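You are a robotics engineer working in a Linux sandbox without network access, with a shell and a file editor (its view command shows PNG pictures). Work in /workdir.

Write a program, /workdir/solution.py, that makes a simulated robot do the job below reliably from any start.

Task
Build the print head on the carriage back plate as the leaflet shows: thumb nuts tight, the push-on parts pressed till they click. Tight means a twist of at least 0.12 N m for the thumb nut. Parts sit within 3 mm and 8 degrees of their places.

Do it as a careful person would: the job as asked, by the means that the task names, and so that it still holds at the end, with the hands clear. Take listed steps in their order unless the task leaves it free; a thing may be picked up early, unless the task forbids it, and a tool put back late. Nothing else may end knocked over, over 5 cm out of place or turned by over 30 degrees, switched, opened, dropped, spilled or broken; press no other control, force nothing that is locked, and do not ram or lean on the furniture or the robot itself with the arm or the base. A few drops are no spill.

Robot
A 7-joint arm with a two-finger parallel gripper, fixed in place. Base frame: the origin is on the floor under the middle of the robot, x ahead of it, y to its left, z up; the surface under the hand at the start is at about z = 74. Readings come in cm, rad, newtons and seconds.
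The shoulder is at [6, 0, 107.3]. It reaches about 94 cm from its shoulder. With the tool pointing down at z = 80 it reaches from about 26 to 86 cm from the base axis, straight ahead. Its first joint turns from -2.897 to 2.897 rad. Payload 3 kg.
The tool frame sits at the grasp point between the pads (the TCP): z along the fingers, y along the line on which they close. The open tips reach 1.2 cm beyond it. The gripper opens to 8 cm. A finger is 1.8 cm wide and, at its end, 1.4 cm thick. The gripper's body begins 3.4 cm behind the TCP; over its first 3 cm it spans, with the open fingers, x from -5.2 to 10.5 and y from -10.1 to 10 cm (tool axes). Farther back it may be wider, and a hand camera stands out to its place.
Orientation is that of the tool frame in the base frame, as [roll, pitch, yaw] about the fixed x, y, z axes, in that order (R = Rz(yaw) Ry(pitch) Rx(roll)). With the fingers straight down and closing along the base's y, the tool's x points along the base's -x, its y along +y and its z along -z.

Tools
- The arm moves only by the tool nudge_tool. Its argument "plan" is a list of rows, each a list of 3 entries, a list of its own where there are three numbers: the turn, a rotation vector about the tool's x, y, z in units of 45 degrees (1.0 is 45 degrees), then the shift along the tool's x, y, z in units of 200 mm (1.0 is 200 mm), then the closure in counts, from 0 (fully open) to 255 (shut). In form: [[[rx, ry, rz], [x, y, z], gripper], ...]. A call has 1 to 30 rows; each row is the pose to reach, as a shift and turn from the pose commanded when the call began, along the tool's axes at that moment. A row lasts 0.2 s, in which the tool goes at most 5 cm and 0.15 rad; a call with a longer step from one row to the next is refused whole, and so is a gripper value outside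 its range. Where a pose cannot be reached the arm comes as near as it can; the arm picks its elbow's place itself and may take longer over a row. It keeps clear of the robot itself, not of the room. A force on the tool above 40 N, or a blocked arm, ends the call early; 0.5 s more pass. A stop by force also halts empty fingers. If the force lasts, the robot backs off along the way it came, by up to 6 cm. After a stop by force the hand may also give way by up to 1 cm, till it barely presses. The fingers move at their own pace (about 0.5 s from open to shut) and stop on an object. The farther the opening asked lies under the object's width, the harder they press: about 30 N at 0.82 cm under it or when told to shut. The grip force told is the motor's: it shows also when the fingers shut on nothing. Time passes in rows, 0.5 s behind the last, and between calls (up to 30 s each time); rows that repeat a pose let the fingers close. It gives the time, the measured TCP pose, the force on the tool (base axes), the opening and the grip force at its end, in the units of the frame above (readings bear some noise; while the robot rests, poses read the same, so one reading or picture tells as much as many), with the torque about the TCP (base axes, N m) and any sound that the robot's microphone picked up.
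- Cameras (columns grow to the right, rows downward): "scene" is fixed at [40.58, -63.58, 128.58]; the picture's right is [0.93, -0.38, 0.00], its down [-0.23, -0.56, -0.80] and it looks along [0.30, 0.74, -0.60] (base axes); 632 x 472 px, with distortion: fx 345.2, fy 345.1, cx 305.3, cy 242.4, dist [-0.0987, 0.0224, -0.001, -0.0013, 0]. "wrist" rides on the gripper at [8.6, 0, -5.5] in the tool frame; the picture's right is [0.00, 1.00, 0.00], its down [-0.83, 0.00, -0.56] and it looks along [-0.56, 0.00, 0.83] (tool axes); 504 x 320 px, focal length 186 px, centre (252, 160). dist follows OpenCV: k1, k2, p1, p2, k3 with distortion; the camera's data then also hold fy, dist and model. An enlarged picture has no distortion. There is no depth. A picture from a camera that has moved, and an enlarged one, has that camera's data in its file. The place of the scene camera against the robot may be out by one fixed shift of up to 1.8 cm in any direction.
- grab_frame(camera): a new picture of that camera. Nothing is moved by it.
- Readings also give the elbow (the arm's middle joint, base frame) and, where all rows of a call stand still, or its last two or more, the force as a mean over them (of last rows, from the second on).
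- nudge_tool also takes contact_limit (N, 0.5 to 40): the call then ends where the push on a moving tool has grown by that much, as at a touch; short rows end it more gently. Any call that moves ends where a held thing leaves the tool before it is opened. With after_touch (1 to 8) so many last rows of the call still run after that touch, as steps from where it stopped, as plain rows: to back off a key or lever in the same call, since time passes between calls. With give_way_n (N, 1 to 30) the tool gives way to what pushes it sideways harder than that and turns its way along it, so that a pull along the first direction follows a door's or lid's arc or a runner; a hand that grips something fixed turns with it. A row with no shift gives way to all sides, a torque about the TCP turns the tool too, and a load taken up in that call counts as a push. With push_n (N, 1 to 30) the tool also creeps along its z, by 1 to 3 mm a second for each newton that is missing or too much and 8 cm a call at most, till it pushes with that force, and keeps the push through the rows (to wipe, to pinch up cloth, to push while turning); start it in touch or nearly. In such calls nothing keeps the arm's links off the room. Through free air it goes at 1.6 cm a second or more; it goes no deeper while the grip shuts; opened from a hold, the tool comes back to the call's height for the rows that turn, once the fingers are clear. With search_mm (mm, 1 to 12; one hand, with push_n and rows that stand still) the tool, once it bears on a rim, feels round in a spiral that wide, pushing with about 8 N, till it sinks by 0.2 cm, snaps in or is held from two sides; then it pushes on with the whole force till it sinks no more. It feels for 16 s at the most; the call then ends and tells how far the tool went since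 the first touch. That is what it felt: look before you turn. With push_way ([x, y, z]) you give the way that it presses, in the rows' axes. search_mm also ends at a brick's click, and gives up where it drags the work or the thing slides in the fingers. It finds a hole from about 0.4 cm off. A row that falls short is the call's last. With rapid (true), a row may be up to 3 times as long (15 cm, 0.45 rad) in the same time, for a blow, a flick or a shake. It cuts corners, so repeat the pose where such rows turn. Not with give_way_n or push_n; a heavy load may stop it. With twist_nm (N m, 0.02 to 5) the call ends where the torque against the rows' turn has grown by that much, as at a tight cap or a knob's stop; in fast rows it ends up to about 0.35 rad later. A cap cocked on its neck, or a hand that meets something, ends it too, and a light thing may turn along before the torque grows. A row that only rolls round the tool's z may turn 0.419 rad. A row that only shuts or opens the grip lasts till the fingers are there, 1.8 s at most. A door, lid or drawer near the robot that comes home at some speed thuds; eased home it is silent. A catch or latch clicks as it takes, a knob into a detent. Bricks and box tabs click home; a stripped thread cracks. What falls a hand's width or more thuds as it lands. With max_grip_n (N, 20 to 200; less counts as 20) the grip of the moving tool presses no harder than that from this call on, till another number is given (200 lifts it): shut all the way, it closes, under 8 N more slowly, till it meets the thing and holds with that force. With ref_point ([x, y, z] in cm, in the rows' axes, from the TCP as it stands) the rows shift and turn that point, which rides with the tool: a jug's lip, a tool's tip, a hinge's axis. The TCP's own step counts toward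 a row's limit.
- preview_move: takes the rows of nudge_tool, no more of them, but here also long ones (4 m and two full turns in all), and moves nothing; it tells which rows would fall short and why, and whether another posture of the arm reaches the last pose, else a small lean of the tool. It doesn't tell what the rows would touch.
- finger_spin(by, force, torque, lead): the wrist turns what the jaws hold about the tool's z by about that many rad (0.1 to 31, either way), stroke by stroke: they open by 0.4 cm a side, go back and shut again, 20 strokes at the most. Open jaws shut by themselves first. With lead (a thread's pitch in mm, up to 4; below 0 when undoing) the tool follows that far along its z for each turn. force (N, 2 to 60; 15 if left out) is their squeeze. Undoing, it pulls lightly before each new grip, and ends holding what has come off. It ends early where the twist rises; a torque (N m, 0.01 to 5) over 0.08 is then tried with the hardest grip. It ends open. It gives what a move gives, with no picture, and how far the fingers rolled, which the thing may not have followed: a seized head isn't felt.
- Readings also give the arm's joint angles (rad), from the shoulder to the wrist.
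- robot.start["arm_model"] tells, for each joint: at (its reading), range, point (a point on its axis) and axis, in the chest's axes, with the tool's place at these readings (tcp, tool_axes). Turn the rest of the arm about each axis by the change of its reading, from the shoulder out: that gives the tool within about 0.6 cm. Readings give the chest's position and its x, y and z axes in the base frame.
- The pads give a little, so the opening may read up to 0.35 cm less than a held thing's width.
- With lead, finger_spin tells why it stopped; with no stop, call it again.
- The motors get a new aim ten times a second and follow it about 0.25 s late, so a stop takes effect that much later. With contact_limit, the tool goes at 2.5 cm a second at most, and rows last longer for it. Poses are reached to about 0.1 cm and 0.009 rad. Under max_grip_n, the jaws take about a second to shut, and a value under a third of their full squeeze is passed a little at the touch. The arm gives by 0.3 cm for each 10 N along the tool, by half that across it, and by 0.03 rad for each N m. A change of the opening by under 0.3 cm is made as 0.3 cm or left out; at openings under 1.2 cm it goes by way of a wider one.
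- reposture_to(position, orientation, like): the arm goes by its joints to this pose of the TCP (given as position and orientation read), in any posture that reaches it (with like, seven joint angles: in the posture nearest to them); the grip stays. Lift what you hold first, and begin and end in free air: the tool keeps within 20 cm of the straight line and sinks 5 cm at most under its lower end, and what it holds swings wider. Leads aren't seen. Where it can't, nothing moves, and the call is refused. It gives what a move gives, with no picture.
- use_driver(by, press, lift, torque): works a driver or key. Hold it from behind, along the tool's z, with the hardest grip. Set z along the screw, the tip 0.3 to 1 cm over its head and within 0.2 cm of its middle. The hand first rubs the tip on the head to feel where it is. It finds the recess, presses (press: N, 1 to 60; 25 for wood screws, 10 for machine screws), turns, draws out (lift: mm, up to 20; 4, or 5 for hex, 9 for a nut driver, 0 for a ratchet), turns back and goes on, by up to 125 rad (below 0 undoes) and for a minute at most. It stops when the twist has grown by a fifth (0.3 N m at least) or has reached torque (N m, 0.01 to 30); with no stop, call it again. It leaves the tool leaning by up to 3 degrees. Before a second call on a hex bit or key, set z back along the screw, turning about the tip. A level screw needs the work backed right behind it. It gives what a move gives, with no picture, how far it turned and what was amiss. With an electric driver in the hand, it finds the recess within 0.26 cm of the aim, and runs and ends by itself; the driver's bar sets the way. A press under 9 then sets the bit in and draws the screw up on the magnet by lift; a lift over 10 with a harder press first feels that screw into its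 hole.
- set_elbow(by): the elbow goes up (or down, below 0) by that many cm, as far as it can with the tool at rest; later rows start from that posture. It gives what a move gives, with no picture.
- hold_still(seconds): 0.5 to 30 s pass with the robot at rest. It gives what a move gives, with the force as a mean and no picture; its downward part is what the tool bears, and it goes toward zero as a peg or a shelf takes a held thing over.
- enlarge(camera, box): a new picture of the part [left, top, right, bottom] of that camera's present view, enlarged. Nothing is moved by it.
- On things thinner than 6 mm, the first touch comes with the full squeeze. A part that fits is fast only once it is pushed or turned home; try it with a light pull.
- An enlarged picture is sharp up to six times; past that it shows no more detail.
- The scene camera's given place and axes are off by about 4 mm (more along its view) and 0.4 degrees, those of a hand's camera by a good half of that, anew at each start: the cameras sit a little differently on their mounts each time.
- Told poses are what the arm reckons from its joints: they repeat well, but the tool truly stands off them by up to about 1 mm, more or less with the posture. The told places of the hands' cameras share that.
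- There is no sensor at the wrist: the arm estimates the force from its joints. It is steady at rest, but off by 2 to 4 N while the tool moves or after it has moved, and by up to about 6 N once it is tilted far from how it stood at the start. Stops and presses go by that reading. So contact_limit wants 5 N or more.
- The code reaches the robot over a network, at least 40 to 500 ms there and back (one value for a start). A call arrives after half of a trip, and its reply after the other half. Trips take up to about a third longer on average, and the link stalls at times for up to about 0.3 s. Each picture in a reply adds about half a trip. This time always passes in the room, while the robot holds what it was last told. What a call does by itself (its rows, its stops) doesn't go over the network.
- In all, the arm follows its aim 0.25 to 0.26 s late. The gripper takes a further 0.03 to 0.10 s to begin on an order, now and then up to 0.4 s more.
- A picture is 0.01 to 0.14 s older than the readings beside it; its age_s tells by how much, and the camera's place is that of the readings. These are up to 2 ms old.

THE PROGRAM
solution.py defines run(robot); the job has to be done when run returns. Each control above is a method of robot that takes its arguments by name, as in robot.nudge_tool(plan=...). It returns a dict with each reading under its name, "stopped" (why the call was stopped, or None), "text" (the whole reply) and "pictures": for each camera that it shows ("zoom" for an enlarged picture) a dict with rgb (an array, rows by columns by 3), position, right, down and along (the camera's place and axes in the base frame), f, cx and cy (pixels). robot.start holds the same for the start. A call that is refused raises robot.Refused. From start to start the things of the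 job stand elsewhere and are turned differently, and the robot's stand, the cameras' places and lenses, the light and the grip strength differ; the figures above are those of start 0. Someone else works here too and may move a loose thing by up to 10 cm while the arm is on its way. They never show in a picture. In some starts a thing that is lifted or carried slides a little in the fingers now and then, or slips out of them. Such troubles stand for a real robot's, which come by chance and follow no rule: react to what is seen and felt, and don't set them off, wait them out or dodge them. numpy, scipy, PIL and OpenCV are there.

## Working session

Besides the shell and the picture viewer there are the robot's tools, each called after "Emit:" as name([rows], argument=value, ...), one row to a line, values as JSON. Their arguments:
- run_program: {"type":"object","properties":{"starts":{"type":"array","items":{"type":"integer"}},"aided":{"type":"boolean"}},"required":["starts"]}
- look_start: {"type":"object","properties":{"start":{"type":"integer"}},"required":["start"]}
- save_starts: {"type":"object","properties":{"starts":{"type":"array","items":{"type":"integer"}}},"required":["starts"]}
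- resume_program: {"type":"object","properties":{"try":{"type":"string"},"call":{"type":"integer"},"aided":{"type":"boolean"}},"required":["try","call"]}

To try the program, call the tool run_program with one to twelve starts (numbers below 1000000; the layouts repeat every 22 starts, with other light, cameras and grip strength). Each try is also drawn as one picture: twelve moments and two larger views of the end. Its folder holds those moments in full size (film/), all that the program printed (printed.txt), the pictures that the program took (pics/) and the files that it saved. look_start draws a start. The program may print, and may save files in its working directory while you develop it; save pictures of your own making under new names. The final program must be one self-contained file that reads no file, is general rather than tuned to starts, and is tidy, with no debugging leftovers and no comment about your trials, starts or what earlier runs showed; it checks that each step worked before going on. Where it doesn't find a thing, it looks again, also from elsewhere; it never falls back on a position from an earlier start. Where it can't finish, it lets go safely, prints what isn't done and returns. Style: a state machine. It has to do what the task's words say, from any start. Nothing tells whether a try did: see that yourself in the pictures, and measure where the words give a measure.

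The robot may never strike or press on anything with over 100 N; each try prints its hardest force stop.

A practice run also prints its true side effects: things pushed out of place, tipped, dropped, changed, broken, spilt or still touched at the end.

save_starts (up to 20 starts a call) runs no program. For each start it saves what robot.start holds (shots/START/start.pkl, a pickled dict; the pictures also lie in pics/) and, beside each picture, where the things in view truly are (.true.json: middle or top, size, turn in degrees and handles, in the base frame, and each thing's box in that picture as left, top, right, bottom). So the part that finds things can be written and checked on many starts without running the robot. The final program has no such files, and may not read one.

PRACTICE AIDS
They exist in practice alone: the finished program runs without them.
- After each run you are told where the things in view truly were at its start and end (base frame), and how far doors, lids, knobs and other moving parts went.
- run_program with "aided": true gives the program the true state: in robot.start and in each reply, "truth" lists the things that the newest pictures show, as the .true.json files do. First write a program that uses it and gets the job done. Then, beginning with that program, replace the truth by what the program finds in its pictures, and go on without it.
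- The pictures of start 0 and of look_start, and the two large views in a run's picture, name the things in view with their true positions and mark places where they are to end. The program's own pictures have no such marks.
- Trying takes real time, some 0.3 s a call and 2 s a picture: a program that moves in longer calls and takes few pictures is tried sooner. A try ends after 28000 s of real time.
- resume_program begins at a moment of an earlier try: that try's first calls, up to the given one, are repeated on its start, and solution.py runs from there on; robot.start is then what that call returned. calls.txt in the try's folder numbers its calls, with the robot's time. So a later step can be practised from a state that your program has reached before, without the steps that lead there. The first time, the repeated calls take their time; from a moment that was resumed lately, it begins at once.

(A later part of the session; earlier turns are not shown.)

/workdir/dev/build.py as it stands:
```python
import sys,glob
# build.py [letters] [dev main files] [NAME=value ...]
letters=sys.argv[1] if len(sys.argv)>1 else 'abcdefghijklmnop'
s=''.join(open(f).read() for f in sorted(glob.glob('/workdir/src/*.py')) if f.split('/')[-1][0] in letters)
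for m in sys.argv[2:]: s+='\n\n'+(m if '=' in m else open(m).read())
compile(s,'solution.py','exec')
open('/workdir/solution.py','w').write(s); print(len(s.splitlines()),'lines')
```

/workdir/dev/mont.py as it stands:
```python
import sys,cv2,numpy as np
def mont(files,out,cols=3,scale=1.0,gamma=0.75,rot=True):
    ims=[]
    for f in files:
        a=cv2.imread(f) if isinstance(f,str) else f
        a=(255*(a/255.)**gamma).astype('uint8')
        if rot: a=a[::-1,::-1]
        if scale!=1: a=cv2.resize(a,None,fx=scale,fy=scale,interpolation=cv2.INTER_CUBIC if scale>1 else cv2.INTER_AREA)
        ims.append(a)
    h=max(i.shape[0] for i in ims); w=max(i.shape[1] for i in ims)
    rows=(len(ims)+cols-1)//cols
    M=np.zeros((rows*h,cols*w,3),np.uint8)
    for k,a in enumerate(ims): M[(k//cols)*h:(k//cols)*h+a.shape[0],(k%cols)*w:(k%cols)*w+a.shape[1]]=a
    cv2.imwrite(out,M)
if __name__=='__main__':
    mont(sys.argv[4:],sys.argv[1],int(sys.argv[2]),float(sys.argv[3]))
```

```bash
cd /workdir && for r in 026_start19 026_start13 026_start11 026_start2; do echo == $r; grep -E "LOST|back off|gone|examine|likely|no room|lies otherwise|survey|drag|approach.*(right|shift)" runs/$r/log.txt | cut -c1-200; done
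```

```text
== 026_start19
45 survey 20 missing [] early []
85 LOST spacer [63.93 11.89 81.31] rel [4.61 3.44 7.30] from [69.56 -6.79 75.42]  injected drop
144 approach spacer [66.15 6.96 74.50] shift [.00 .00 1.00] 1.57 0.28 0 0.60
217 LOST wheel [64.00 12.02 81.32] rel [4.48 3.51 7.31] from [36.82 23.83 75.35]  injected drop
234 likely wheel [59.70 15.50 75.20 48.90 7.40 80.90 48.00 5.90 77.30 49.80 8.90 84.50 48.60 6.80 79.40]
247 examine wheel [59.74 15.49 75.20] 0.76 0.66 [59.71 15.52 75.42] [-.02 -.01 1.00] 74.90 #50 #51 #52
247 approach wheel [59.71 15.52 75.42] shift [-.02 -.01 1.00] 1.57 0.00 0 1.40
327 LOST wheel [58.06 10.96 81.31] rel [5.55 -2.43 7.31] from [55.22 27.58 75.35]  injected drop
344 likely wheel [58.30 14.50 75.20 48.70 4.60 74.30 47.80 7.30 81.20 47.80 8.20 83.60 60.10 10.90 84.50]
356 examine wheel [58.27 14.48 75.20] 0.80 0.66 [57.98 14.45 75.43] [.03 .02 1.00] 74.89 #73 #74 #75
356 approach wheel [57.98 14.45 75.43] shift [.03 .02 1.00] 1.05 0.00 0 1.00
437 LOST thumb nut [64.06 21.20 81.28] rel [-4.70 3.55 7.28] from [50.57 28.09 75.75]  injected drop
519 approach thumb nut [61.09 33.60 74.65] right [.00 -.00 -1.00] 1.57 -0.87 0 1.40
544 approach thumb nut [54.61 35.27 75.00] right [.00 -1.00 .00] 1.40 -0.87 0 1.40
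576 LOST thumb nut [54.98 34.48 80.24] rel [-17.96 -5.55 6.23] from [55.00 34.45 75.75]  row 2: the held thing left the tool
581 lies otherwise 0.89 66.65 25.55 [.11 .18 1.32 3.14 .001 -.000] #117
581 approach thumb nut [59.94 33.20 74.65] right [.00 .00 -1.00] 1.31 -0.87 0 1.40
600 approach thumb nut [54.66 35.28 74.99] right [.26 -.97 -.00] 1.40 -0.87 0 1.40
659 LOST hot end [61.05 16.53 81.67] rel [-.03 .55 7.66] from [68.34 2.55 75.58]  injected drop
676 likely hot end [65.80 14.10 78.20]
689 examine hot end [65.81 14.06 78.20] 0.68 0.80 [67.39 14.05 77.15] [.01 -.70 .72] 73.89 #136 #137 #138
689 approach hot end [67.39 14.05 77.15] shift [.01 -.70 .72] -0.07 0.49 0 0.20
750 approach clamp [75.45 -9.01 74.47] shift [.00 1.00 -.00] 0.97 0.00 0 1.40
772 approach clamp [64.57 -1.52 74.47] right [-.00 1.00 .00] -1.60 -0.87 0 1.40
802 lies otherwise 0.95 155.60 -0.13 [-.29 -.45 .46 -1.32 .846 .029] #152
802 approach clamp [65.36 -.21 74.47] shift [-.00 1.00 -.00] 1.02 0.00 0 1.40
821 approach clamp [64.58 -1.52 74.47] right [.00 1.00 -.00] -0.55 -0.87 0 1.40
897 LOST yellow duct [57.14 11.65 81.26] rel [4.86 -3.35 7.26] from [45.07 -16.36 76.00]  injected drop
898 gone wheel [67.29 14.07 75.19] 0.05
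902 approach yellow duct [51.43 2.52 75.10] shift [.00 -.00 1.00] 2.70 -0.14 -0.17 0.20
954 approach green duct [39.66 3.49 75.10] shift [.00 -.00 1.00] 1.14 0.00 0 1.40
1025 approach fan [75.36 19.64 74.50] shift [.00 .00 1.00] 0.22 -0.14 0 1.40
== 026_start13
48 survey 20 missing [] early []
105 LOST spacer [58.00 22.19 81.37] rel [-5.67 -2.53 7.30] from [47.33 22.85 75.42]  injected drop
136 approach clamp [42.64 24.78 74.47] shift [-.00 1.00 -.00] -4.46 0.00 0 1.40
152 approach spacer [45.00 22.44 74.60] right [-.00 1.00 -.00] 0.88 -0.87 0 0.60
156 lies otherwise 0.76 21.35 13.25 [.68 .77 -.00 -.000 -.000 3.10] #36
156 approach spacer [44.88 22.59 74.60] shift [.00 1.00 -.00] 0.83 0.00 0 1.40
172 approach spacer [46.49 40.55 74.60] right [.00 1.00 -.00] 2.63 -0.87 0 1.40
179 lies otherwise 0.73 18.70 10.15 [-.39 .63 .00 .001 .000 1.62] #40
179 approach spacer [46.31 40.52 74.60] shift [.00 1.00 -.00] 1.08 0.00 0 1.40
184 lies otherwise 0.91 34.65 -0.02 [.20 -.55 .00 -.000 .000 -1.61] #42
184 approach spacer [46.51 40.53 74.60] right [-.00 1.00 -.00] 2.60 -0.87 0 1.40
237 LOST wheel [64.02 21.10 81.39] rel [-4.59 3.50 7.33] from [71.70 12.07 75.35]  injected drop
293 LOST wheel [58.04 22.28 81.44] rel [-5.76 -2.49 7.38] from [62.73 36.60 75.35]  injected drop
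374 LOST thumb nut [61.05 14.72 81.10] rel [1.80 .55 7.03] from [53.13 4.16 75.75]  injected drop
436 LOST thumb nut [58.18 22.11 81.45] rel [-5.58 -2.34 7.38] from [73.61 17.27 75.75]  injected drop
452 likely thumb nut [61.00 21.40 79.40 61.90 20.20 84.80 58.90 20.20 84.80]
463 examine thumb nut [61.03 21.39 79.40] 0.85 0.72 [61.13 21.44 78.80] [-.01 .00 1.00] 78.14 #109 #110 #111
463 approach thumb nut [61.13 21.44 78.80] shift [-.01 .00 1.00] 2.62 0.28 0 0.60
519 LOST thumb nut [58.76 7.74 80.99] rel [8.78 -1.72 6.93] from [59.63 -1.66 75.75]  injected drop
521 gone fan [60.93 1.77 74.50] 0.34
530 likely thumb nut [59.60 -.80 75.20 57.20 1.00 83.60 61.10 .10 83.00]
542 examine thumb nut [59.56 -.76 75.20] 0.75 0.94 [59.65 -1.24 74.71] [.00 .01 1.00] 74.06 #123 #124 #125
542 approach thumb nut [59.65 -1.24 74.71] shift [.00 .01 1.00] 1.31 -0.63 0 1.00
582 approach hot end [50.15 -14.45 75.08] shift [-.00 .00 1.00] 0.35 0.00 0 1.00
614 approach clamp [39.20 31.37 74.47] right [-.00 1.00 -.00] -3.97 -0.87 0 1.40
681 approach yellow duct [66.84 -14.43 75.10] shift [-.00 .00 1.00] -1.79 0.00 0 1.40
715 LOST yellow duct [57.34 19.19 81.37] rel [-2.66 -3.17 7.31] from [46.40 18.55 76.00]  injected drop
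723 approach yellow duct [49.12 21.99 75.27] shift [1.00 .00 -.00] 0.32 0.00 0 1.40
740 approach yellow duct [46.50 22.46 75.28] right [1.00 .00 .00] 2.08 -0.87 0 1.40
787 approach green duct [57.34 -5.38 75.10] shift [-.00 -.00 1.00] 0.15 0.00 0 1.40
861 LOST fan [61.55 1.78 83.46] rel [14.74 1.09 9.40] from [61.57 1.78 75.35]  injected drop
== 026_start11
44 survey 20 missing [] early []
72 LOST spacer [52.48 40.55 80.95] rel [4.94 .32 6.95] from [46.18 33.32 75.42]  injected drop
101 LOST spacer [45.07 47.35 81.00] rel [-5.11 -.12 7.01] from [53.15 52.40 75.42]  injected drop
110 approach spacer [56.42 60.83 74.50] shift [.00 .00 1.00] 0.79 0.14 0 1.40
143 approach spacer [50.84 50.92 74.50] shift [-.00 .00 1.00] 0.79 -0.28 0 0.60
202 LOST wheel [51.13 44.67 81.14] rel [1.07 2.27 7.15] from [24.14 49.38 75.35]  injected drop
211 likely wheel [62.10 45.80 74.30 36.00 54.50 74.60 38.10 51.50 79.10 62.40 59.00 84.20 62.70 60.50 83.00]
222 examine wheel [62.13 45.77 74.30] 0.87 0.59 [62.04 45.67 74.41] [-.01 -.01 1.00] 73.89 #50 #51 #52
237 examine wheel [36.03 54.47 74.60] 0.72 0.59 [35.30 54.95 74.47] [-.01 .00 1.00] 73.96 #53 #54 #55
237 approach wheel [35.30 54.95 74.47] shift [-.01 .00 1.00] 1.83 0.00 0 1.40
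415 LOST hot end [48.97 39.84 81.38] rel [2.96 -2.67 7.38] from [43.12 26.75 75.58]  injected drop
420 approach hot end [48.98 32.89 75.08] shift [-.00 .00 1.00] -4.37 0.14 -0.87 1.00
458 approach clamp [58.10 51.71 74.47] shift [-.00 1.00 -.00] 1.05 -0.28 0 1.40
482 approach clamp [57.25 27.01 74.47] right [.00 1.00 .00] -1.09 -0.87 0 1.40
578 approach shroud [76.61 34.08 76.28] shift [.00 -.00 1.00] 1.17 0.00 0 1.40
615 approach fan [42.98 74.15 74.50] shift [.00 .00 1.00] 1.41 0.38 0 0.20
== 026_start2
42 survey 21 missing [] early []
91 LOST spacer [58.06 27.22 81.27] rel [-5.72 -2.48 7.21] from [76.78 6.90 75.42]  injected drop
98 gone clamp [71.12 18.91 75.29] 0.33
106 likely spacer [64.50 22.20 74.30 64.50 22.80 84.80 61.20 22.20 81.80 64.50 22.20 80.00 73.80 21.30 81.80]
118 examine spacer [64.48 22.22 74.30] 0.88 0.59 [64.47 22.24 75.48] [-.02 -.01 1.00] 74.97 #28 #29 #30
118 approach spacer [64.47 22.24 75.48] shift [-.02 -.01 1.00] 1.05 0.00 0 1.40
198 LOST wheel [63.99 16.91 81.33] rel [4.58 3.46 7.27] from [73.00 27.52 75.35] {'stops so far': '1, the hardest at 40 N'} injected drop
253 approach wheel [67.45 25.37 74.50] shift [.00 .00 1.00] 3.14 0.14 0 0.40
376 approach thumb nut [76.16 50.78 74.65] shift [.00 .00 1.00] 3.67 -0.63 0 1.40
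413 LOST thumb nut [57.29 19.50 81.23] rel [2.00 -3.24 7.17] from [50.63 37.54 75.75] {'stops so far': '1, the hardest at 40 N'} injected drop
457 approach clamp [69.62 17.51 74.47] shift [.00 1.00 -.00] 3.14 0.28 0 0.60
473 approach clamp [47.99 26.42 74.47] right [.00 1.00 -.00] -4.15 -0.87 0 1.40
556 approach green duct [61.25 11.44 75.10] shift [.00 .00 1.00] -4.51 0.00 0 1.40
655 LOST guard [77.21 15.41 83.46] rel [6.07 16.69 9.40] from [77.20 15.45 75.35] {'stops so far': '1, the hardest at 40 N'} injected drop
```

```bash
cd /workdir && grep -n -B12 -A3 "stops so far" runs/026_start2/log.txt | head -40 | cut -c1-220; sed -n '/^659 LOST/,/^750/p' runs/026_start19/log.txt | cut -c1-200; ls runs/026_start19/film
```

```text
61-144 base back plate 1.00 [48.00] [.00 .00 -.00 -.000 -.000 -.000] #35
62-145 over [-.02 -.08 -.05 -.001 -.001 .001]
63-150 lower -0.03 of 4.02 [.02 .01 -.03 -.001 -.001 .002] [-2.50 -2.00 5.70]  
64-153 base back plate 0.97 [64.00] [.00 .00 -.00 -.000 -.000 -.000] #36
65-153 CHECK spacer 0.92 [61.00] [.05 .04 -.06 .007 -.003 -.000] #37
66--- call 112 real 156
67-153 approach spacer [45.20 26.01 74.50] seat [-.00 -.00 1.00] 1.31 0.00 0 1.40
68-155 close look 0.75 [.14 -.06 -.00 .000 -.000 .000] #38
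69-159 gripped 1.04 38.80 [.01 -.03 -.03 .002 .001 -.001]
70-162 held 1.00 [.12 .00 -.02 -.000 -.000 .000] [.06 .04 .01] #39
71-162 base back plate 0.95 [140.00] [.02 .04 -.03 .000 .000 .001] #40
72-163 over [.05 .01 .03 .004 -.004 .004]
73:168 lower -0.04 of 4.02 [.00 -.01 -.04 .002 -.004 .004] [-2.10 -.80 7.00] {'stops so far': '1, the hardest at 40 N'} 
74-171 base back plate 0.95 [66.00] [-.01 -.06 -.00 .000 .000 .001] #41
75-171 CHECK spacer 0.91 [87.00] [-.01 .01 .01 -.001 -.001 .000] #42
76--- call 126 real 179
77-171 approach wheel [65.51 35.99 74.50] seat [.00 .00 1.00] 1.05 0.00 0 1.00
78-174 close look 0.98 [.01 .10 .02 .001 -.000 -.000] #43
79-177 gripped 2.25 38.70 [.01 -.07 -.03 .001 .001 .004]
80-180 held 0.97 [.08 .00 -.02 .000 .008 -.000] [.03 .02 .00] #44
81-180 base back plate 0.98 [48.00] [.01 .01 .00 -.000 -.000 -.000] #45
82-181 over [.00 -.02 -.03 -.005 -.002 .002]
83:185 lower -0.01 of 3.02 [.04 .03 -.01 -.003 -.003 .002] [-.80 -.90 3.20] {'stops so far': '1, the hardest at 40 N'} 
84-188 base back plate 0.92 [50.00] [.00 .04 -.00 -.000 .000 -.000] #46
85-188 CHECK wheel 0.95 [248.00] [.00 -.02 .03 -.011 .003 .000] #47
86--- call 140 real 197
87-188 approach wheel [73.02 27.57 74.50] seat [.00 .00 1.00] 1.05 0.00 0 1.40
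88-190 close look 0.98 [-.02 -.04 .03 .001 -.000 -.000] #48
89-194 gripped 2.27 39.20 [.02 -.02 -.02 -.001 .002 -.001]
90:198 LOST wheel [63.99 16.91 81.33] rel [4.58 3.46 7.27] from [73.00 27.52 75.35] {'stops so far': '1, the hardest at 40 N'} injected drop
91-199 base back plate 0.96 [50.00] [.01 .01 -.00 -.000 .000 .000] #49
92-199 CHECK wheel 0.11 [256.00] [-.11 -.09 -.03 -.004 -.003 .000] #50
93-202 base back plate 0.96 [50.00] [-.01 -.00 -.00 -.000 .000 -.000] #51
94-202 CHECK wheel 0.10 [267.00] [-.00 -.11 1.19 .003 -.002 -.000] #52
95-205 scan [63.98 16.94 76.56] [('clamp', [70.0, 17.6, 74.5], 0.62), ('wheel', [67.3, 25.3, 74.5], 0.73)] [('clamp', [69.0, 18.0], 0.64), ('spacer', [68.0, 26.0], 0.89)] #53
96-208 scan [59.18 15.54 76.56] [('clamp', [69.6, 17.5, 74.5], 0.97), ('wheel', [67.4, 25.4, 74.5], 0.83)] [('clamp', [70.0, 18.0], 0.64)] #54
97--- call 158 real 222
98-208 approach wheel [77.59 29.63 74.50] seat [.00 -.00 1.00] 0.26 0.00 0 1.40
99-213 close look 0.97 [.04 -.04 .01 .000 -.000 -.000] #55
100-217 gripped 2.25 38.70 [-.00 .07 .01 -.001 -.000 -.002]
659 LOST hot end [61.05 16.53 81.67] rel [-.03 .55 7.66] from [68.34 2.55 75.58]  injected drop
661 base front plate 0.91 [458.00] [.01 .03 .01 -.000 .000 -.001] #129
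661 CHECK hot end 0.20 [741.00] [.05 .04 1.42 .007 .007 .002] #130
664 base front plate 0.89 [557.00] [-.01 .00 -.00 .000 .000 -.000] #131
664 CHECK hot end 0.14 [833.00] [-.00 .09 1.39 .005 -.000 -.022] #132
668 scan [61.11 16.56 79.14] [] [('spacer', [70.0, 13.0], 0.52)] #133
671 scan [56.32 15.12 79.14] [] [] #134
676 scan [65.90 18.00 79.14] [('wheel', [67.3, 14.1, 75.2], 0.81), ('spacer', [69.9, 13.7, 74.6], 0.76)] [('spacer', [67.0, 14.0], 0.81)] #135
676 likely hot end [65.80 14.10 78.20]
689 examine hot end [65.81 14.06 78.20] 0.68 0.80 [67.39 14.05 77.15] [.01 -.70 .72] 73.89 #136 #137 #138
-- call 425 real 742
689 approach hot end [67.39 14.05 77.15] shift [.01 -.70 .72] -0.07 0.49 0 0.20
710 close look 0.73 [.06 .01 .02 .002 .001 .007] #139
714 gripped 2.06 44.10 [.02 -.03 .01 -.001 .002 .003]
720 held 0.47 [-.04 .00 .04 .000 .009 .003] [.02 .01 .00] #140
720 held 0.56 [-.03 .01 .03 -.001 .011 .001] [.03 .02 .00] #141
724 set down [64.50 -1.49 75.90] True 1.80 -0.01 [-.70 -1.40 .20] [-.01 -.01 1.00]
-- call 439 real 770
726 approach hot end [64.28 -1.26 75.08] seat [.00 .00 1.00] -3.95 0.00 0 1.40
733 close look 0.83 [-.02 .24 -.02 .001 .000 .006] #142
738 gripped 2.14 44.20 [.01 .05 -.04 -.002 -.001 .002]
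742 held 0.81 [.05 .01 .00 .000 .002 .003] [.01 .01 .00] #143
742 base front plate 0.80 [549.00] [-.08 .05 -.00 .000 .000 -.001] #144
744 over [.03 -.01 -.08 .000 -.003 .000]
747 lower 0.03 of 1.30 [.05 -.01 .03 .000 -.003 .000] [-1.30 -2.30 5.70]  
750 base front plate 0.80 [669.00] [.04 -.02 .04 .000 -.000 -.001] #145
00_0s.png
01_38s.png
02_80s.png
03_138s.png
04_195s.png
05_272s.png
06_384s.png
07_526s.png
08_689s.png
09_849s.png
10_995s.png
11_1108s.png
```

```bash
cd /workdir && grep -n -B22 -A12 "stops so far" runs/026_start2/replies.txt | head -70 | cut -c1-260; python3 dev/mont.py /tmp/m.png 3 1.0 runs/026_start19/n136.jpg runs/026_start19/n137.jpg runs/026_start19/n138.jpg runs/026_start19/n142.jpg runs/026_start19/n143.jpg runs/026_start19/n146.jpg
```

```text
916-wrist_torque: [0.17, -0.04, 0.13]
917-gripper_width: 1.07
918-grasp_force: 39.0
919-joint angles: [0.316, 0.644, 0.154, 2.04, -0.206, 0.471, -0.452]
920-elbow: [29.81, 9.08, 127.7]
921-joints allow a turn about the tool's z of: [3.316, -3.665]
922-chest position: [-0.0, 0.01, 107.31]
923-chest axes: [[1.0, 0.0, 0.0001], [0.0, 1.0, 0.0], [-0.0001, 0.0, 1.0]]
924-#109 nudge_tool {'plan': 1, 'max_grip_n': 100}
925-time_s: 150.6
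926-position: [58.01, 27.17, 76.32]
927-orientation: [3.142, -0.002, -2.067]
928-ft_force: [-0.6, -0.6, 2.2]
929-mean force: [-2.54, -2.28, 6.35]
930-wrist_torque: [0.11, 0.0, 0.02]
931-gripper_width: 2.05
932-grasp_force: 0.1
933-joint angles: [0.316, 0.648, 0.154, 2.039, -0.206, 0.471, -0.454]
934-elbow: [29.89, 9.09, 127.58]
935-joints allow a turn about the tool's z of: [3.316, -3.665]
936-chest position: [0.01, 0.01, 107.31]
937-chest axes: [[1.0, 0.0, 0.0], [0.0, 1.0, 0.0], [0.0, 0.0, 1.0]]
938:stops so far: 1, the hardest at 40 N
939-stopped in row 1: the force on the tool passed its limit at 40 N (the readings are from after the stop); the commanded pose is now the measured one
940-#110 nudge_tool {'plan': 1, 'max_grip_n': 100}
941-time_s: 151.8
942-position: [58.01, 27.18, 76.32]
943-orientation: [3.142, -0.002, -2.067]
944-ft_force: [-0.6, -0.5, 2.2]
945-mean force: [-0.56, -0.5, 2.19]
946-wrist_torque: [0.1, 0.0, 0.03]
947-gripper_width: 1.65
948-grasp_force: 0.1
949-joint angles: [0.316, 0.648, 0.154, 2.039, -0.206, 0.471, -0.454]
950-elbow: [29.89, 9.09, 127.58]
951-joints allow a turn about the tool's z of: [3.316, -3.665]
952-chest position: [0.01, 0.01, 107.31]
953-chest axes: [[1.0, 0.0, 0.0], [0.0, 1.0, 0.0], [0.0, 0.0, 1.0]]
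954:stops so far: 1, the hardest at 40 N
955-#111 nudge_tool {'plan': 2}
956-time_s: 152.8
957-position: [58.01, 27.14, 82.98]
958-orientation: [3.142, 0.0, -2.067]
959-ft_force: [-0.1, -1.4, 0.9]
960-wrist_torque: [0.16, 0.16, -0.04]
961-gripper_width: 1.65
962-grasp_force: 0.0
963-joint angles: [0.283, 0.494, 0.194, 2.077, -0.168, 0.585, -0.48]
964-elbow: [26.81, 7.71, 131.31]
965-joints allow a turn about the tool's z of: [3.316, -3.665]
966-chest position: [0.01, 0.01, 107.31]
967-chest axes: [[1.0, 0.0, 0.0], [0.0, 1.0, 0.0], [0.0, 0.0, 1.0]]
968:stops so far: 1, the hardest at 40 N
969-#113 nudge_tool {'plan': 4}
970-time_s: 154.5
971-position: [45.18, 26.07, 81.08]
972-orientation: [-3.138, -0.002, -1.832]
973-ft_force: [0.2, -0.8, -0.1]
974-wrist_torque: [0.31, 0.12, -0.05]
975-gripper_width: 2.15
976-grasp_force: 0.2
977-joint angles: [0.297, 0.316, 0.253, 2.484, -0.234, 0.36, -0.552]
978-elbow: [22.01, 7.1, 134.89]
979-joints allow a turn about the tool's z of: [3.491, -3.665]
980-chest position: [0.01, 0.01, 107.31]
981-chest axes: [[1.0, 0.0, 0.0], [0.0, 1.0, 0.0], [0.0, 0.0, 1.0]]
982:stops so far: 1, the hardest at 40 N
983-#114 nudge_tool {'plan': 1}
984-time_s: 155.3
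985-position: [45.24, 26.06, 79.42]
```

View /tmp/m.png

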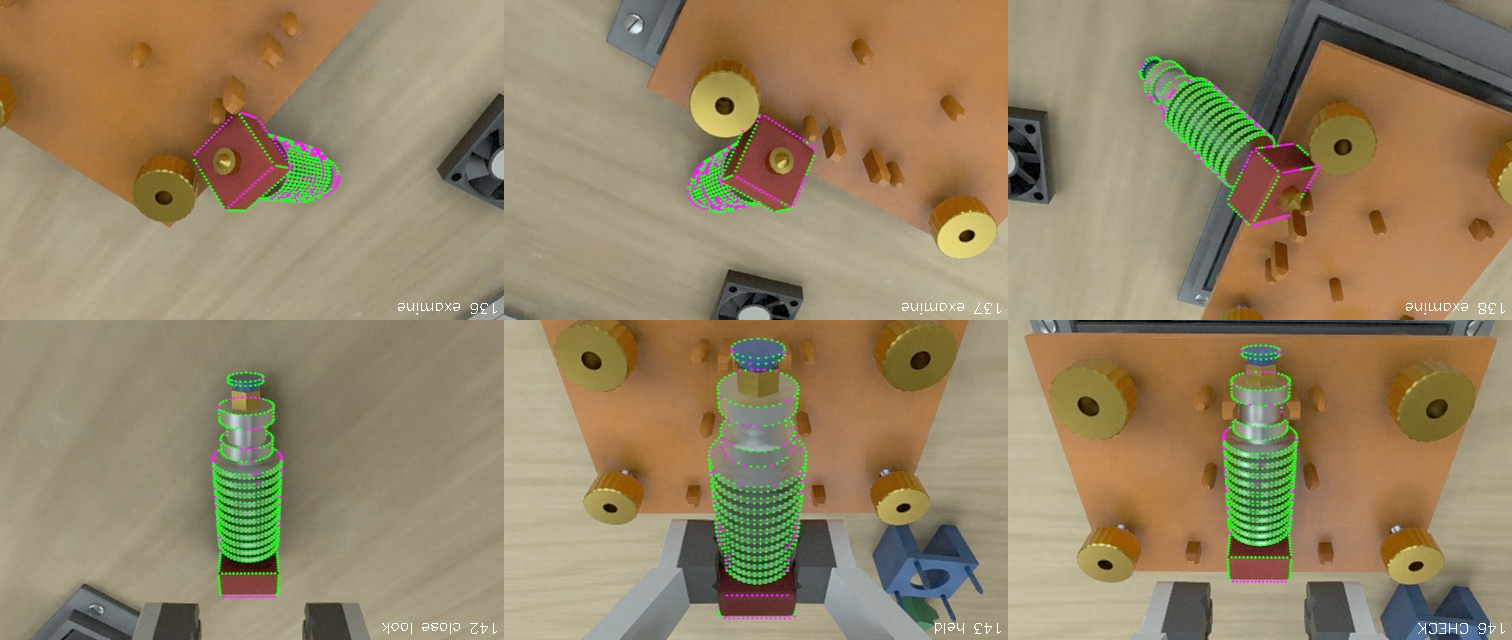

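```bash
cd /workdir && cp -r src /tmp/src_v6b && python3 dev/build.py abcdefgh dev/m_note.py SKIP_NUTS=True DROPS=0.6 ON_JIG=0.6 "DROP_KINDS=('front plate','hot end','clamp','yellow duct','green duct','shroud','fan','guard')"
```

```text
2348 lines
```

Emit:
run_program(starts=[0,1,3,4,6,7], aided=true)

```text
start 0: the program ran to its end; ended at 1061 s after 832 calls; force stops 0; side effects: none; picture: runs/027_start0/film.png
truly, at the start (base frame, cm): wheel spacer middle [65.1, 37.4, 74.5], turned 125.0 degrees; carriage wheel middle [71.0, 15.3, 74.5], turned 64.0 degrees; wheel spacer middle [50.1, 25.6, 74.5], turned -38.0 degrees; carriage wheel middle [70.8, 36.2, 74.5], turned -80.0 degrees; carriage wheel middle [63.9, 29.5, 74.5], turned -84.0 degrees; wheel spacer middle [51.2, 7.8, 74.5], turned -139.0 degrees; carriage wheel middle [68.6, 19.9, 74.5], turned -171.0 degrees; carriage front plate middle [61.5, -7.8, 75.4], turned -106.0 degrees; hot end middle [76.7, 2.1, 75.1], turned -21.0 degrees; hot end fan middle [69.0, 4.1, 74.5], turned 12.0 degrees; thumb nut middle [61.0, 35.8, 74.6], turned -86.0 degrees; thumb nut middle [46.1, 27.1, 74.6], turned 101.0 degrees; thumb nut middle [75.8, 12.3, 74.6], turned -102.0 degrees; thumb nut middle [74.1, 42.4, 74.6], turned 163.0 degrees; hot end clamp middle [75.4, 26.8, 74.5], turned 32.0 degrees; fan shroud middle [76.5, 17.4, 76.3], turned -87.0 degrees
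truly, at the end (base frame, cm): carriage wheel middle [58.0, 11.0, 76.5], turned -126.0 degrees; carriage front plate middle [60.5, 16.5, 78.4], turned -90.0 degrees; hot end middle [61.1, 16.6, 79.2], turned 0.0 degrees; hot end fan middle [69.0, 4.1, 74.5], turned 12.0 degrees; thumb nut middle [64.0, 21.2, 79.3], turned 160.0 degrees; thumb nut middle [64.0, 12.0, 79.3], turned -3.0 degrees; thumb nut middle [58.0, 11.0, 79.3], turned 125.0 degrees; thumb nut middle [58.0, 22.2, 79.3], turned 15.0 degrees; hot end clamp middle [63.8, 16.5, 79.4], turned 90.0 degrees; fan shroud middle [76.5, 17.4, 76.3], turned -87.0 degrees; fan guard middle [40.6, 18.2, 74.4], turned -84.0 degrees; yellow air duct middle [59.1, -1.5, 75.1], turned 30.0 degrees; green air duct middle [82.8, -11.2, 75.1], turned 1.0 degrees; carriage back plate middle [61.0, 16.6, 76.7], turned -90.0 degrees
Stopping: no yellow duct was found
Not fitted: yellow duct, green duct, shroud, fan, guard
done 15 real 1340 cpu 99

start 1: the program ran to its end; ended at 739 s after 278 calls; force stops 0; side effects: none; picture: runs/027_start1/film.png
truly, at the start (base frame, cm): carriage wheel middle [37.3, 5.7, 74.5], turned 111.0 degrees; carriage wheel middle [39.3, -0.9, 74.5], turned 16.0 degrees; wheel spacer middle [67.4, -16.1, 74.5], turned 67.0 degrees; carriage wheel middle [77.7, 3.6, 74.5], turned -68.0 degrees; carriage wheel middle [68.5, 26.9, 74.5], turned 4.0 degrees; carriage front plate middle [55.4, -10.7, 75.4], turned -92.0 degrees; hot end middle [68.4, -7.3, 75.1], turned -100.0 degrees; hot end fan middle [48.0, 7.4, 74.5], turned -120.0 degrees; thumb nut middle [69.6, 19.5, 74.6], turned 4.0 degrees; thumb nut middle [60.4, 16.1, 74.7], turned 3.0 degrees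; thumb nut middle [51.4, 16.6, 74.6], turned 85.0 degrees; thumb nut middle [51.9, 25.0, 74.6], turned -110.0 degrees; hot end clamp middle [77.1, 9.3, 74.5], turned -32.0 degrees; fan shroud middle [69.4, 13.0, 76.3], turned -107.0 degrees; fan guard middle [76.4, 16.7, 74.4], turned 17.0 degrees; yellow air duct middle [69.7, -22.7, 75.1], turned 158.0 degrees
truly, at the end (base frame, cm): carriage wheel middle [64.0, 2.0, 76.5], turned 96.0 degrees; carriage wheel middle [58.1, 12.2, 76.5], turned 32.0 degrees; wheel spacer middle [64.1, 11.2, 75.5], turned 95.0 degrees; carriage wheel middle [58.1, 1.0, 76.5], turned -37.0 degrees; carriage wheel middle [64.0, 11.2, 76.5], turned -12.0 degrees; carriage front plate middle [58.5, -6.3, 76.5], turned -91.0 degrees; hot end middle [68.4, -7.3, 75.1], turned -100.0 degrees; hot end fan middle [48.0, 7.4, 74.5], turned -120.0 degrees; thumb nut middle [69.6, 19.5, 74.6], turned 4.0 degrees; thumb nut middle [60.4, 16.1, 74.7], turned 3.0 degrees; thumb nut middle [51.4, 16.6, 74.6], turned 85.0 degrees; thumb nut middle [51.9, 25.0, 74.6], turned -110.0 degrees; hot end clamp middle [77.1, 9.3, 74.5], turned -32.0 degrees; fan shroud middle [69.4, 13.0, 76.3], turned -107.0 degrees; fan guard middle [76.4, 16.7, 74.4], turned 17.0 degrees; yellow air duct middle [69.7, -22.7, 75.1], turned 158.0 degrees
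Stopping: the front plate could not be fitted
Not fitted: front plate, thumb nut, thumb nut, thumb nut, thumb nut, hot end, clamp, yellow duct, green duct, shroud, fan, guard
done 8 real 805 cpu 227

start 3: the program ran to its end; ended at 1230 s after 688 calls; force stops 0; side effects: none; picture: runs/027_start3/film.png
truly, at the start (base frame, cm): carriage wheel middle [25.0, 39.3, 74.5], turned -51.0 degrees; carriage wheel middle [27.3, 56.0, 74.5], turned 80.0 degrees; carriage wheel middle [21.2, 43.5, 74.5], turned -123.0 degrees; carriage wheel middle [30.8, 59.3, 74.5], turned 135.0 degrees; carriage front plate middle [50.2, 27.5, 75.4], turned -60.0 degrees; hot end middle [36.4, 30.5, 75.1], turned -27.0 degrees; hot end fan middle [34.9, 39.4, 74.5], turned -46.0 degrees; thumb nut middle [51.2, 41.5, 74.6], turned -21.0 degrees; thumb nut middle [30.3, 45.8, 74.6], turned 47.0 degrees; thumb nut middle [22.1, 51.6, 74.6], turned -119.0 degrees; hot end clamp middle [39.8, 72.4, 74.5], turned -92.0 degrees; fan shroud middle [56.5, 58.4, 76.3], turned 101.0 degrees; fan guard middle [32.2, 81.6, 74.4], turned 24.0 degrees; yellow air duct middle [72.2, 44.5, 75.1], turned -1.0 degrees; green air duct middle [58.8, 41.8, 75.1], turned 147.0 degrees
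truly, at the end (base frame, cm): carriage wheel middle [44.0, 45.2, 76.5], turned -155.0 degrees; carriage front plate middle [41.8, 50.9, 78.4], turned -45.0 degrees; hot end middle [42.3, 51.4, 79.2], turned 45.0 degrees; hot end fan middle [34.9, 39.4, 74.5], turned -47.0 degrees; thumb nut middle [47.5, 50.1, 79.3], turned -121.0 degrees; thumb nut middle [36.1, 53.1, 79.3], turned -20.0 degrees; thumb nut middle [41.0, 56.6, 79.3], turned 130.0 degrees; thumb nut middle [44.0, 45.2, 79.3], turned 157.0 degrees; hot end clamp middle [44.1, 53.3, 79.4], turned 136.0 degrees; fan shroud middle [56.5, 58.4, 76.3], turned 101.0 degrees; fan guard middle [32.2, 81.6, 74.4], turned 24.0 degrees; yellow air duct middle [48.7, 34.1, 75.1], turned 39.0 degrees; green air duct middle [58.8, 41.8, 75.1], turned 147.0 degrees; carriage back plate middle [42.1, 51.3, 76.7], turned -45.0 degrees; fan cover middle [70.0, 24.0, 76.9], turned -135.0 degrees; print head leaflet middle [63.9, 73.1, 87.3], turned -45.0 degrees
Stopping: the yellow duct could not be fitted
Not fitted: yellow duct, green duct, shroud, fan, guard
done 15 real 1666 cpu 295

start 4: the program ran to its end; ended at 920 s after 563 calls; force stops 0; side effects: none; picture: runs/027_start4/film.png
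truly, at the start (base frame, cm): wheel spacer middle [65.3, -2.4, 74.5], turned -86.0 degrees; carriage wheel middle [41.3, 25.6, 74.5], turned 25.0 degrees; wheel spacer middle [44.7, 20.6, 74.5], turned -70.0 degrees; carriage wheel middle [69.0, 21.8, 74.5], turned -124.0 degrees; wheel spacer middle [61.5, -18.1, 74.5], turned -160.0 degrees; carriage wheel middle [51.4, 17.3, 74.5], turned -11.0 degrees; wheel spacer middle [48.8, 22.2, 74.5], turned -132.0 degrees; carriage wheel middle [81.8, 35.3, 74.5], turned 24.0 degrees; carriage front plate middle [37.4, -3.4, 75.4], turned -73.0 degrees; hot end middle [70.5, -4.2, 75.1], turned 159.0 degrees; hot end fan middle [57.2, 24.4, 74.5], turned 113.0 degrees; thumb nut middle [38.6, 19.3, 74.6], turned -30.0 degrees; thumb nut middle [63.4, 25.8, 74.6], turned 135.0 degrees; thumb nut middle [74.1, 5.1, 74.6], turned 112.0 degrees; thumb nut middle [54.4, 29.8, 74.6], turned 80.0 degrees; hot end clamp middle [77.8, -1.5, 74.5], turned 57.0 degrees
truly, at the end (base frame, cm): carriage front plate middle [60.6, 11.6, 78.4], turned -90.0 degrees; hot end middle [61.2, 11.6, 79.2], turned -90.0 degrees; hot end fan middle [61.2, 11.6, 81.5], turned -90.0 degrees; thumb nut middle [64.1, 16.2, 79.3], turned -141.0 degrees; thumb nut middle [58.1, 6.0, 79.3], turned -13.0 degrees; thumb nut middle [64.1, 7.0, 79.3], turned 39.0 degrees; thumb nut middle [58.1, 17.2, 79.3], turned -45.0 degrees; hot end clamp middle [63.9, 11.6, 79.4], turned -90.0 degrees; fan shroud middle [61.1, 11.6, 80.4], turned -90.0 degrees; fan guard middle [61.1, 11.6, 82.4], turned -90.0 degrees; yellow air duct middle [57.3, 13.7, 79.2], turned -90.0 degrees; green air duct middle [57.3, 9.4, 79.2], turned -90.0 degrees; carriage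 back plate middle [61.1, 11.6, 76.7], turned -90.0 degrees; print head leaflet middle [92.1, 9.9, 87.3], turned -90.0 degrees; fan cover middle [61.5, -27.5, 76.9], turned -180.0 degrees
The print head is built.
done 20 real 1380 cpu 94

start 6: the program ran to its end; ended at 249 s after 187 calls; force stops 0; side effects: none; picture: runs/027_start6/film.png
truly, at the start (base frame, cm): wheel spacer middle [44.2, 66.7, 74.5], turned -124.0 degrees; carriage wheel middle [26.6, 53.0, 74.5], turned 20.0 degrees; wheel spacer middle [28.1, 63.2, 74.5], turned -32.0 degrees; carriage wheel middle [24.5, 69.9, 74.5], turned -103.0 degrees; wheel spacer middle [53.5, 64.0, 74.5], turned 97.0 degrees; carriage wheel middle [42.1, 78.1, 74.5], turned 55.0 degrees; wheel spacer middle [30.8, 44.4, 74.5], turned -126.0 degrees; carriage wheel middle [29.3, 48.9, 74.5], turned -143.0 degrees; carriage front plate middle [52.7, 42.1, 75.4], turned -45.0 degrees; hot end middle [65.2, 59.8, 75.1], turned -125.0 degrees; hot end fan middle [41.1, 34.2, 74.5], turned -42.0 degrees; thumb nut middle [36.0, 70.2, 74.6], turned -2.0 degrees; thumb nut middle [45.2, 74.2, 74.6], turned 154.0 degrees; thumb nut middle [36.0, 48.8, 74.6], turned -130.0 degrees; thumb nut middle [52.7, 68.7, 74.6], turned 30.0 degrees; hot end clamp middle [56.5, 50.6, 74.5], turned -41.0 degrees
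truly, at the end (base frame, cm): wheel spacer middle [36.0, 60.2, 75.5], turned 101.0 degrees; carriage wheel middle [26.6, 53.0, 74.5], turned 20.0 degrees; wheel spacer middle [47.5, 57.3, 75.5], turned -64.0 degrees; carriage wheel middle [24.5, 69.9, 74.5], turned -103.0 degrees; wheel spacer middle [49.5, 26.0, 74.5], turned 22.0 degrees; carriage wheel middle [42.1, 78.1, 74.5], turned 55.0 degrees; wheel spacer middle [40.9, 63.8, 75.5], turned -127.0 degrees; carriage wheel middle [29.3, 48.9, 74.5], turned -143.0 degrees; carriage front plate middle [52.7, 42.1, 75.4], turned -45.0 degrees; hot end middle [65.2, 59.8, 75.1], turned -125.0 degrees; hot end fan middle [41.1, 34.2, 74.5], turned -42.0 degrees; thumb nut middle [36.0, 70.2, 74.6], turned -2.0 degrees; thumb nut middle [45.2, 74.2, 74.6], turned 154.0 degrees; thumb nut middle [36.0, 48.8, 74.6], turned -130.0 degrees; thumb nut middle [52.7, 68.7, 74.6], turned 30.0 degrees; hot end clamp middle [56.5, 50.6, 74.5], turned -41.0 degrees
Stopping: the spacer could not be fitted
Not fitted: spacer, wheel, wheel, wheel, wheel, front plate, thumb nut, thumb nut, thumb nut, thumb nut, hot end, clamp, yellow duct, green duct, shroud, fan, guard
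done 3 real 276 cpu 35

start 7: the program ran to its end; ended at 796 s after 531 calls; force stops 0; side effects: none; picture: runs/027_start7/film.png
truly, at the start (base frame, cm): wheel spacer middle [32.1, 66.5, 74.5], turned -127.0 degrees; carriage wheel middle [34.1, 37.3, 74.5], turned 62.0 degrees; wheel spacer middle [51.8, 53.2, 74.5], turned 115.0 degrees; carriage wheel middle [27.1, 51.9, 74.5], turned -177.0 degrees; wheel spacer middle [24.2, 59.0, 74.5], turned -17.0 degrees; carriage wheel middle [28.2, 61.6, 74.5], turned -105.0 degrees; wheel spacer middle [32.3, 49.2, 74.5], turned 72.0 degrees; carriage wheel middle [37.0, 43.4, 74.5], turned -160.0 degrees; carriage front plate middle [51.0, 32.7, 75.4], turned -97.0 degrees; hot end middle [28.8, 35.4, 75.1], turned -137.0 degrees; hot end fan middle [30.2, 75.4, 74.5], turned 55.0 degrees; thumb nut middle [47.2, 45.5, 74.6], turned -78.0 degrees; thumb nut middle [33.7, 71.0, 74.6], turned -104.0 degrees; thumb nut middle [30.8, 40.7, 74.6], turned -83.0 degrees; thumb nut middle [44.0, 64.0, 74.6], turned -94.0 degrees; hot end clamp middle [70.5, 49.5, 74.5], turned -80.0 degrees
truly, at the end (base frame, cm): carriage front plate middle [38.3, 54.5, 78.4], turned -45.0 degrees; hot end middle [38.7, 55.0, 79.2], turned -46.0 degrees; hot end fan middle [38.7, 54.8, 81.5], turned 45.0 degrees; thumb nut middle [37.4, 60.2, 79.3], turned -175.0 degrees; thumb nut middle [43.9, 53.7, 79.3], turned 134.0 degrees; thumb nut middle [32.5, 56.7, 79.3], turned -177.0 degrees; thumb nut middle [40.4, 48.8, 79.3], turned 72.0 degrees; hot end clamp middle [40.6, 56.8, 79.4], turned -45.0 degrees; fan shroud middle [38.6, 54.8, 80.4], turned -45.0 degrees; fan guard middle [38.6, 54.8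, 82.4], turned 45.0 degrees; yellow air duct middle [34.4, 53.7, 79.2], turned -45.0 degrees; green air duct middle [37.5, 50.6, 79.2], turned -45.0 degrees; carriage back plate middle [38.6, 54.8, 76.7], turned -45.0 degrees; print head leaflet middle [57.9, 79.1, 87.3], turned -44.0 degrees; fan cover middle [66.5, 27.6, 76.9], turned -135.0 degrees
The print head is built.
done 20 real 1167 cpu 58
```

```bash
cd /workdir && sed -n '/survey/,$p' runs/027_start6/log.txt | grep -v "^--" | tail -75 | cut -c1-230
```

```text
108 over [.03 .00 .05 .000 -.004 .004]
113 lower -0.00 of 4.02 [.03 .01 -.00 .000 -.004 .004] [-.90 -1.50 7.80]  
116 base back plate 0.81 [64.00] [-.02 -.13 -.00 .000 -.000 -.000] #24
116 CHECK spacer 0.79 [90.00] [.00 -.00 .07 .013 .001 -.000] #25
116 approach spacer [44.11 66.76 74.50] seat [.00 -.00 1.00] 3.93 0.00 0 1.00
122 close look 0.53 [-.10 -.10 .00 -.000 -.000 -.000] #26
128 scan [44.11 66.76 74.50] [('spacer', [44.1, 66.8, 74.5], 0.81)] [] #27
128 approach spacer [44.14 66.84 74.50] seat [.00 .00 1.00] 3.93 0.00 0 1.00
134 close look 0.51 [-.05 -.14 .00 -.000 -.000 -.000] #28
140 scan [44.14 66.84 74.50] [('spacer', [44.1, 66.9, 74.5], 0.78)] [] #29
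140 approach spacer [44.12 66.88 74.50] seat [-.00 .00 1.00] 3.93 0.00 0 1.00
146 close look 0.60 [-.05 -.18 .00 -.000 .000 -.000] #30
150 gripped 1.09 34.90 [.01 -.04 -.03 .004 .004 -.000]
156 held 1.00 [.11 -.01 -.17 .000 -.006 .000] [.06 .04 .01] #31
156 base back plate 0.84 [70.00] [.03 .06 -.00 -.000 -.000 .000] #32
156 over [.05 -.03 -.03 .001 .004 -.003]
160 lower 2.47 of 4.02 [.04 .04 2.47 .001 .004 -.003] [1.10 .20 -.20]  row 14: touch
162 base back plate 0.84 [64.00] [-.04 .00 -.00 .000 -.000 -.000] #33
162 CHECK spacer 0.86 [97.00] [-.03 -.10 .13 .014 .004 -.000] #34
162 approach spacer [53.47 64.09 74.50] shift [-.00 .00 1.00] 1.83 0.14 0 1.00
165 close look 0.65 [-.01 .15 -.00 .000 .000 -.000] #35
169 gripped 1.09 34.70 [.02 -.01 -.02 .001 -.001 -.000]
174 held 0.96 [.18 -.01 -.21 .000 -.004 -.000] [.05 .04 .01] #36
177 set down [49.69 26.09 75.51] True 1.91 -0.08 [.90 .70 1.50] [-.00 .00 1.00]
179 approach spacer [49.53 26.00 74.50] seat [.00 -.00 1.00] 1.31 0.00 0 1.40
181 close look 0.48 [.06 .07 .00 .000 .000 -.000] #37
183 scan [49.53 26.00 74.50] [('spacer', [49.6, 26.1, 74.5], 0.87)] [('spacer', [73.0, 19.0], 0.57)] #38
183 approach spacer [49.61 26.07 74.50] seat [-.00 -.00 1.00] 1.31 0.00 0 1.40
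185 close look 0.40 [-.01 .04 .00 .000 .000 -.000] #39
187 scan [49.61 26.07 74.50] [('spacer', [49.6, 26.1, 74.5], 0.91)] [] #40
187 approach spacer [49.55 26.07 74.50] seat [-.00 -.00 1.00] 1.31 0.00 0 1.40
189 close look 0.50 [.05 -.01 .00 .000 -.000 -.000] #41
191 scan [49.55 26.07 74.50] [('spacer', [49.5, 26.1, 74.5], 0.9)] [] #42
191 approach spacer [49.55 26.06 74.50] seat [-.00 -.00 1.00] 1.31 0.00 0 1.40
193 close look 0.44 [.05 .02 .00 .000 -.000 -.000] #43
195 scan [49.55 26.06 74.50] [('spacer', [49.5, 26.1, 74.5], 0.8)] [] #44
195 approach spacer [49.52 26.08 74.50] seat [-.00 -.00 1.00] 1.31 0.00 0 1.40
197 close look 0.42 [.08 .00 .00 .000 -.000 -.000] #45
199 scan [49.52 26.08 74.50] [('spacer', [49.5, 26.1, 74.5], 0.88)] [] #46
199 approach spacer [49.54 26.07 74.50] seat [-.00 -.00 1.00] 1.31 0.00 0 1.40
201 close look 0.52 [.08 .06 .00 .000 .000 -.000] #47
203 scan [49.54 26.07 74.50] [('spacer', [49.5, 26.1, 74.5], 0.82)] [] #48
203 approach spacer [49.55 26.08 74.50] seat [.00 .00 1.00] 1.31 0.00 0 1.40
205 close look 0.44 [.07 .07 .00 .000 .000 -.000] #49
207 scan [49.55 26.08 74.50] [('spacer', [49.6, 26.1, 74.5], 0.88)] [] #50
207 approach spacer [49.60 26.08 74.50] seat [-.00 .00 1.00] 1.31 0.00 0 1.40
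209 close look 0.43 [-.02 .01 .00 .000 -.000 -.000] #51
211 scan [49.60 26.08 74.50] [('spacer', [49.6, 26.1, 74.5], 0.84)] [('fan', [74.0, 21.0], 0.54)] #52
211 approach spacer [49.56 26.06 74.50] seat [.00 -.00 1.00] 1.31 0.00 0 1.40
214 close look 0.43 [.02 .07 .00 .000 -.000 -.000] #53
215 scan [49.56 26.06 74.50] [('spacer', [49.5, 26.1, 74.5], 0.86)] [] #54
215 approach spacer [49.54 26.08 74.50] seat [-.00 .00 1.00] 1.31 0.00 0 1.40
218 close look 0.40 [.13 .03 .00 .000 -.000 -.000] #55
219 scan [49.54 26.08 74.50] [('spacer', [49.6, 26.1, 74.5], 0.83)] [('fan', [74.0, 22.0], 0.56)] #56
219 approach spacer [49.56 26.07 74.50] seat [-.00 .00 1.00] 1.31 0.00 0 1.40
222 close look 0.43 [.00 .01 .00 .000 -.000 -.000] #57
224 scan [49.56 26.07 74.50] [('spacer', [49.5, 26.1, 74.5], 0.81)] [] #58
224 approach spacer [49.53 26.10 74.50] seat [-.00 .00 1.00] 1.31 0.00 0 1.40
226 close look 0.51 [.05 .06 .00 .000 .000 -.000] #59
228 scan [49.53 26.10 74.50] [('spacer', [49.5, 26.1, 74.5], 0.87)] [] #60
228 approach spacer [49.52 26.06 74.50] seat [-.00 -.00 1.00] 1.31 0.00 0 1.40
230 close look 0.41 [.09 .06 .00 .000 -.000 -.000] #61
232 scan [49.52 26.06 74.50] [('spacer', [49.5, 26.1, 74.5], 0.83)] [('spacer', [73.0, 19.0], 0.52)] #62
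232 approach spacer [49.53 26.06 74.50] seat [-.00 -.00 1.00] 1.31 0.00 0 1.40
235 close look 0.46 [.05 .02 .00 .000 .000 -.000] #63
237 scan [49.53 26.06 74.50] [('spacer', [49.6, 26.1, 74.5], 0.88)] [] #64
237 approach spacer [49.55 26.06 74.50] seat [-.00 -.00 1.00] 1.31 0.00 0 1.40
239 close look 0.49 [.04 .00 .00 .000 -.000 -.000] #65
239 lies otherwise 0.63 8.85 -0.06 [.01 .03 -.00 -.000 .000 .000] #66
239 approach spacer [49.61 26.09 74.50] seat [-.00 .00 1.00] 1.31 0.00 0 1.40
240 close look 0.57 [-.01 .04 .00 .000 .000 -.000] #67
242 scan [49.61 26.09 74.50] [('spacer', [49.5, 26.0, 74.5], 0.84)] [('spacer', [73.0, 19.0], 0.57)] #68
242 approach spacer [49.55 26.04 74.50] seat [-.00 .00 1.00] 1.31 0.00 0 1.40
244 close look 0.47 [.01 -.01 .00 .000 -.000 -.000] #69
246 scan [49.55 26.04 74.50] [('spacer', [49.5, 26.0, 74.5], 0.81)] [] #70
```

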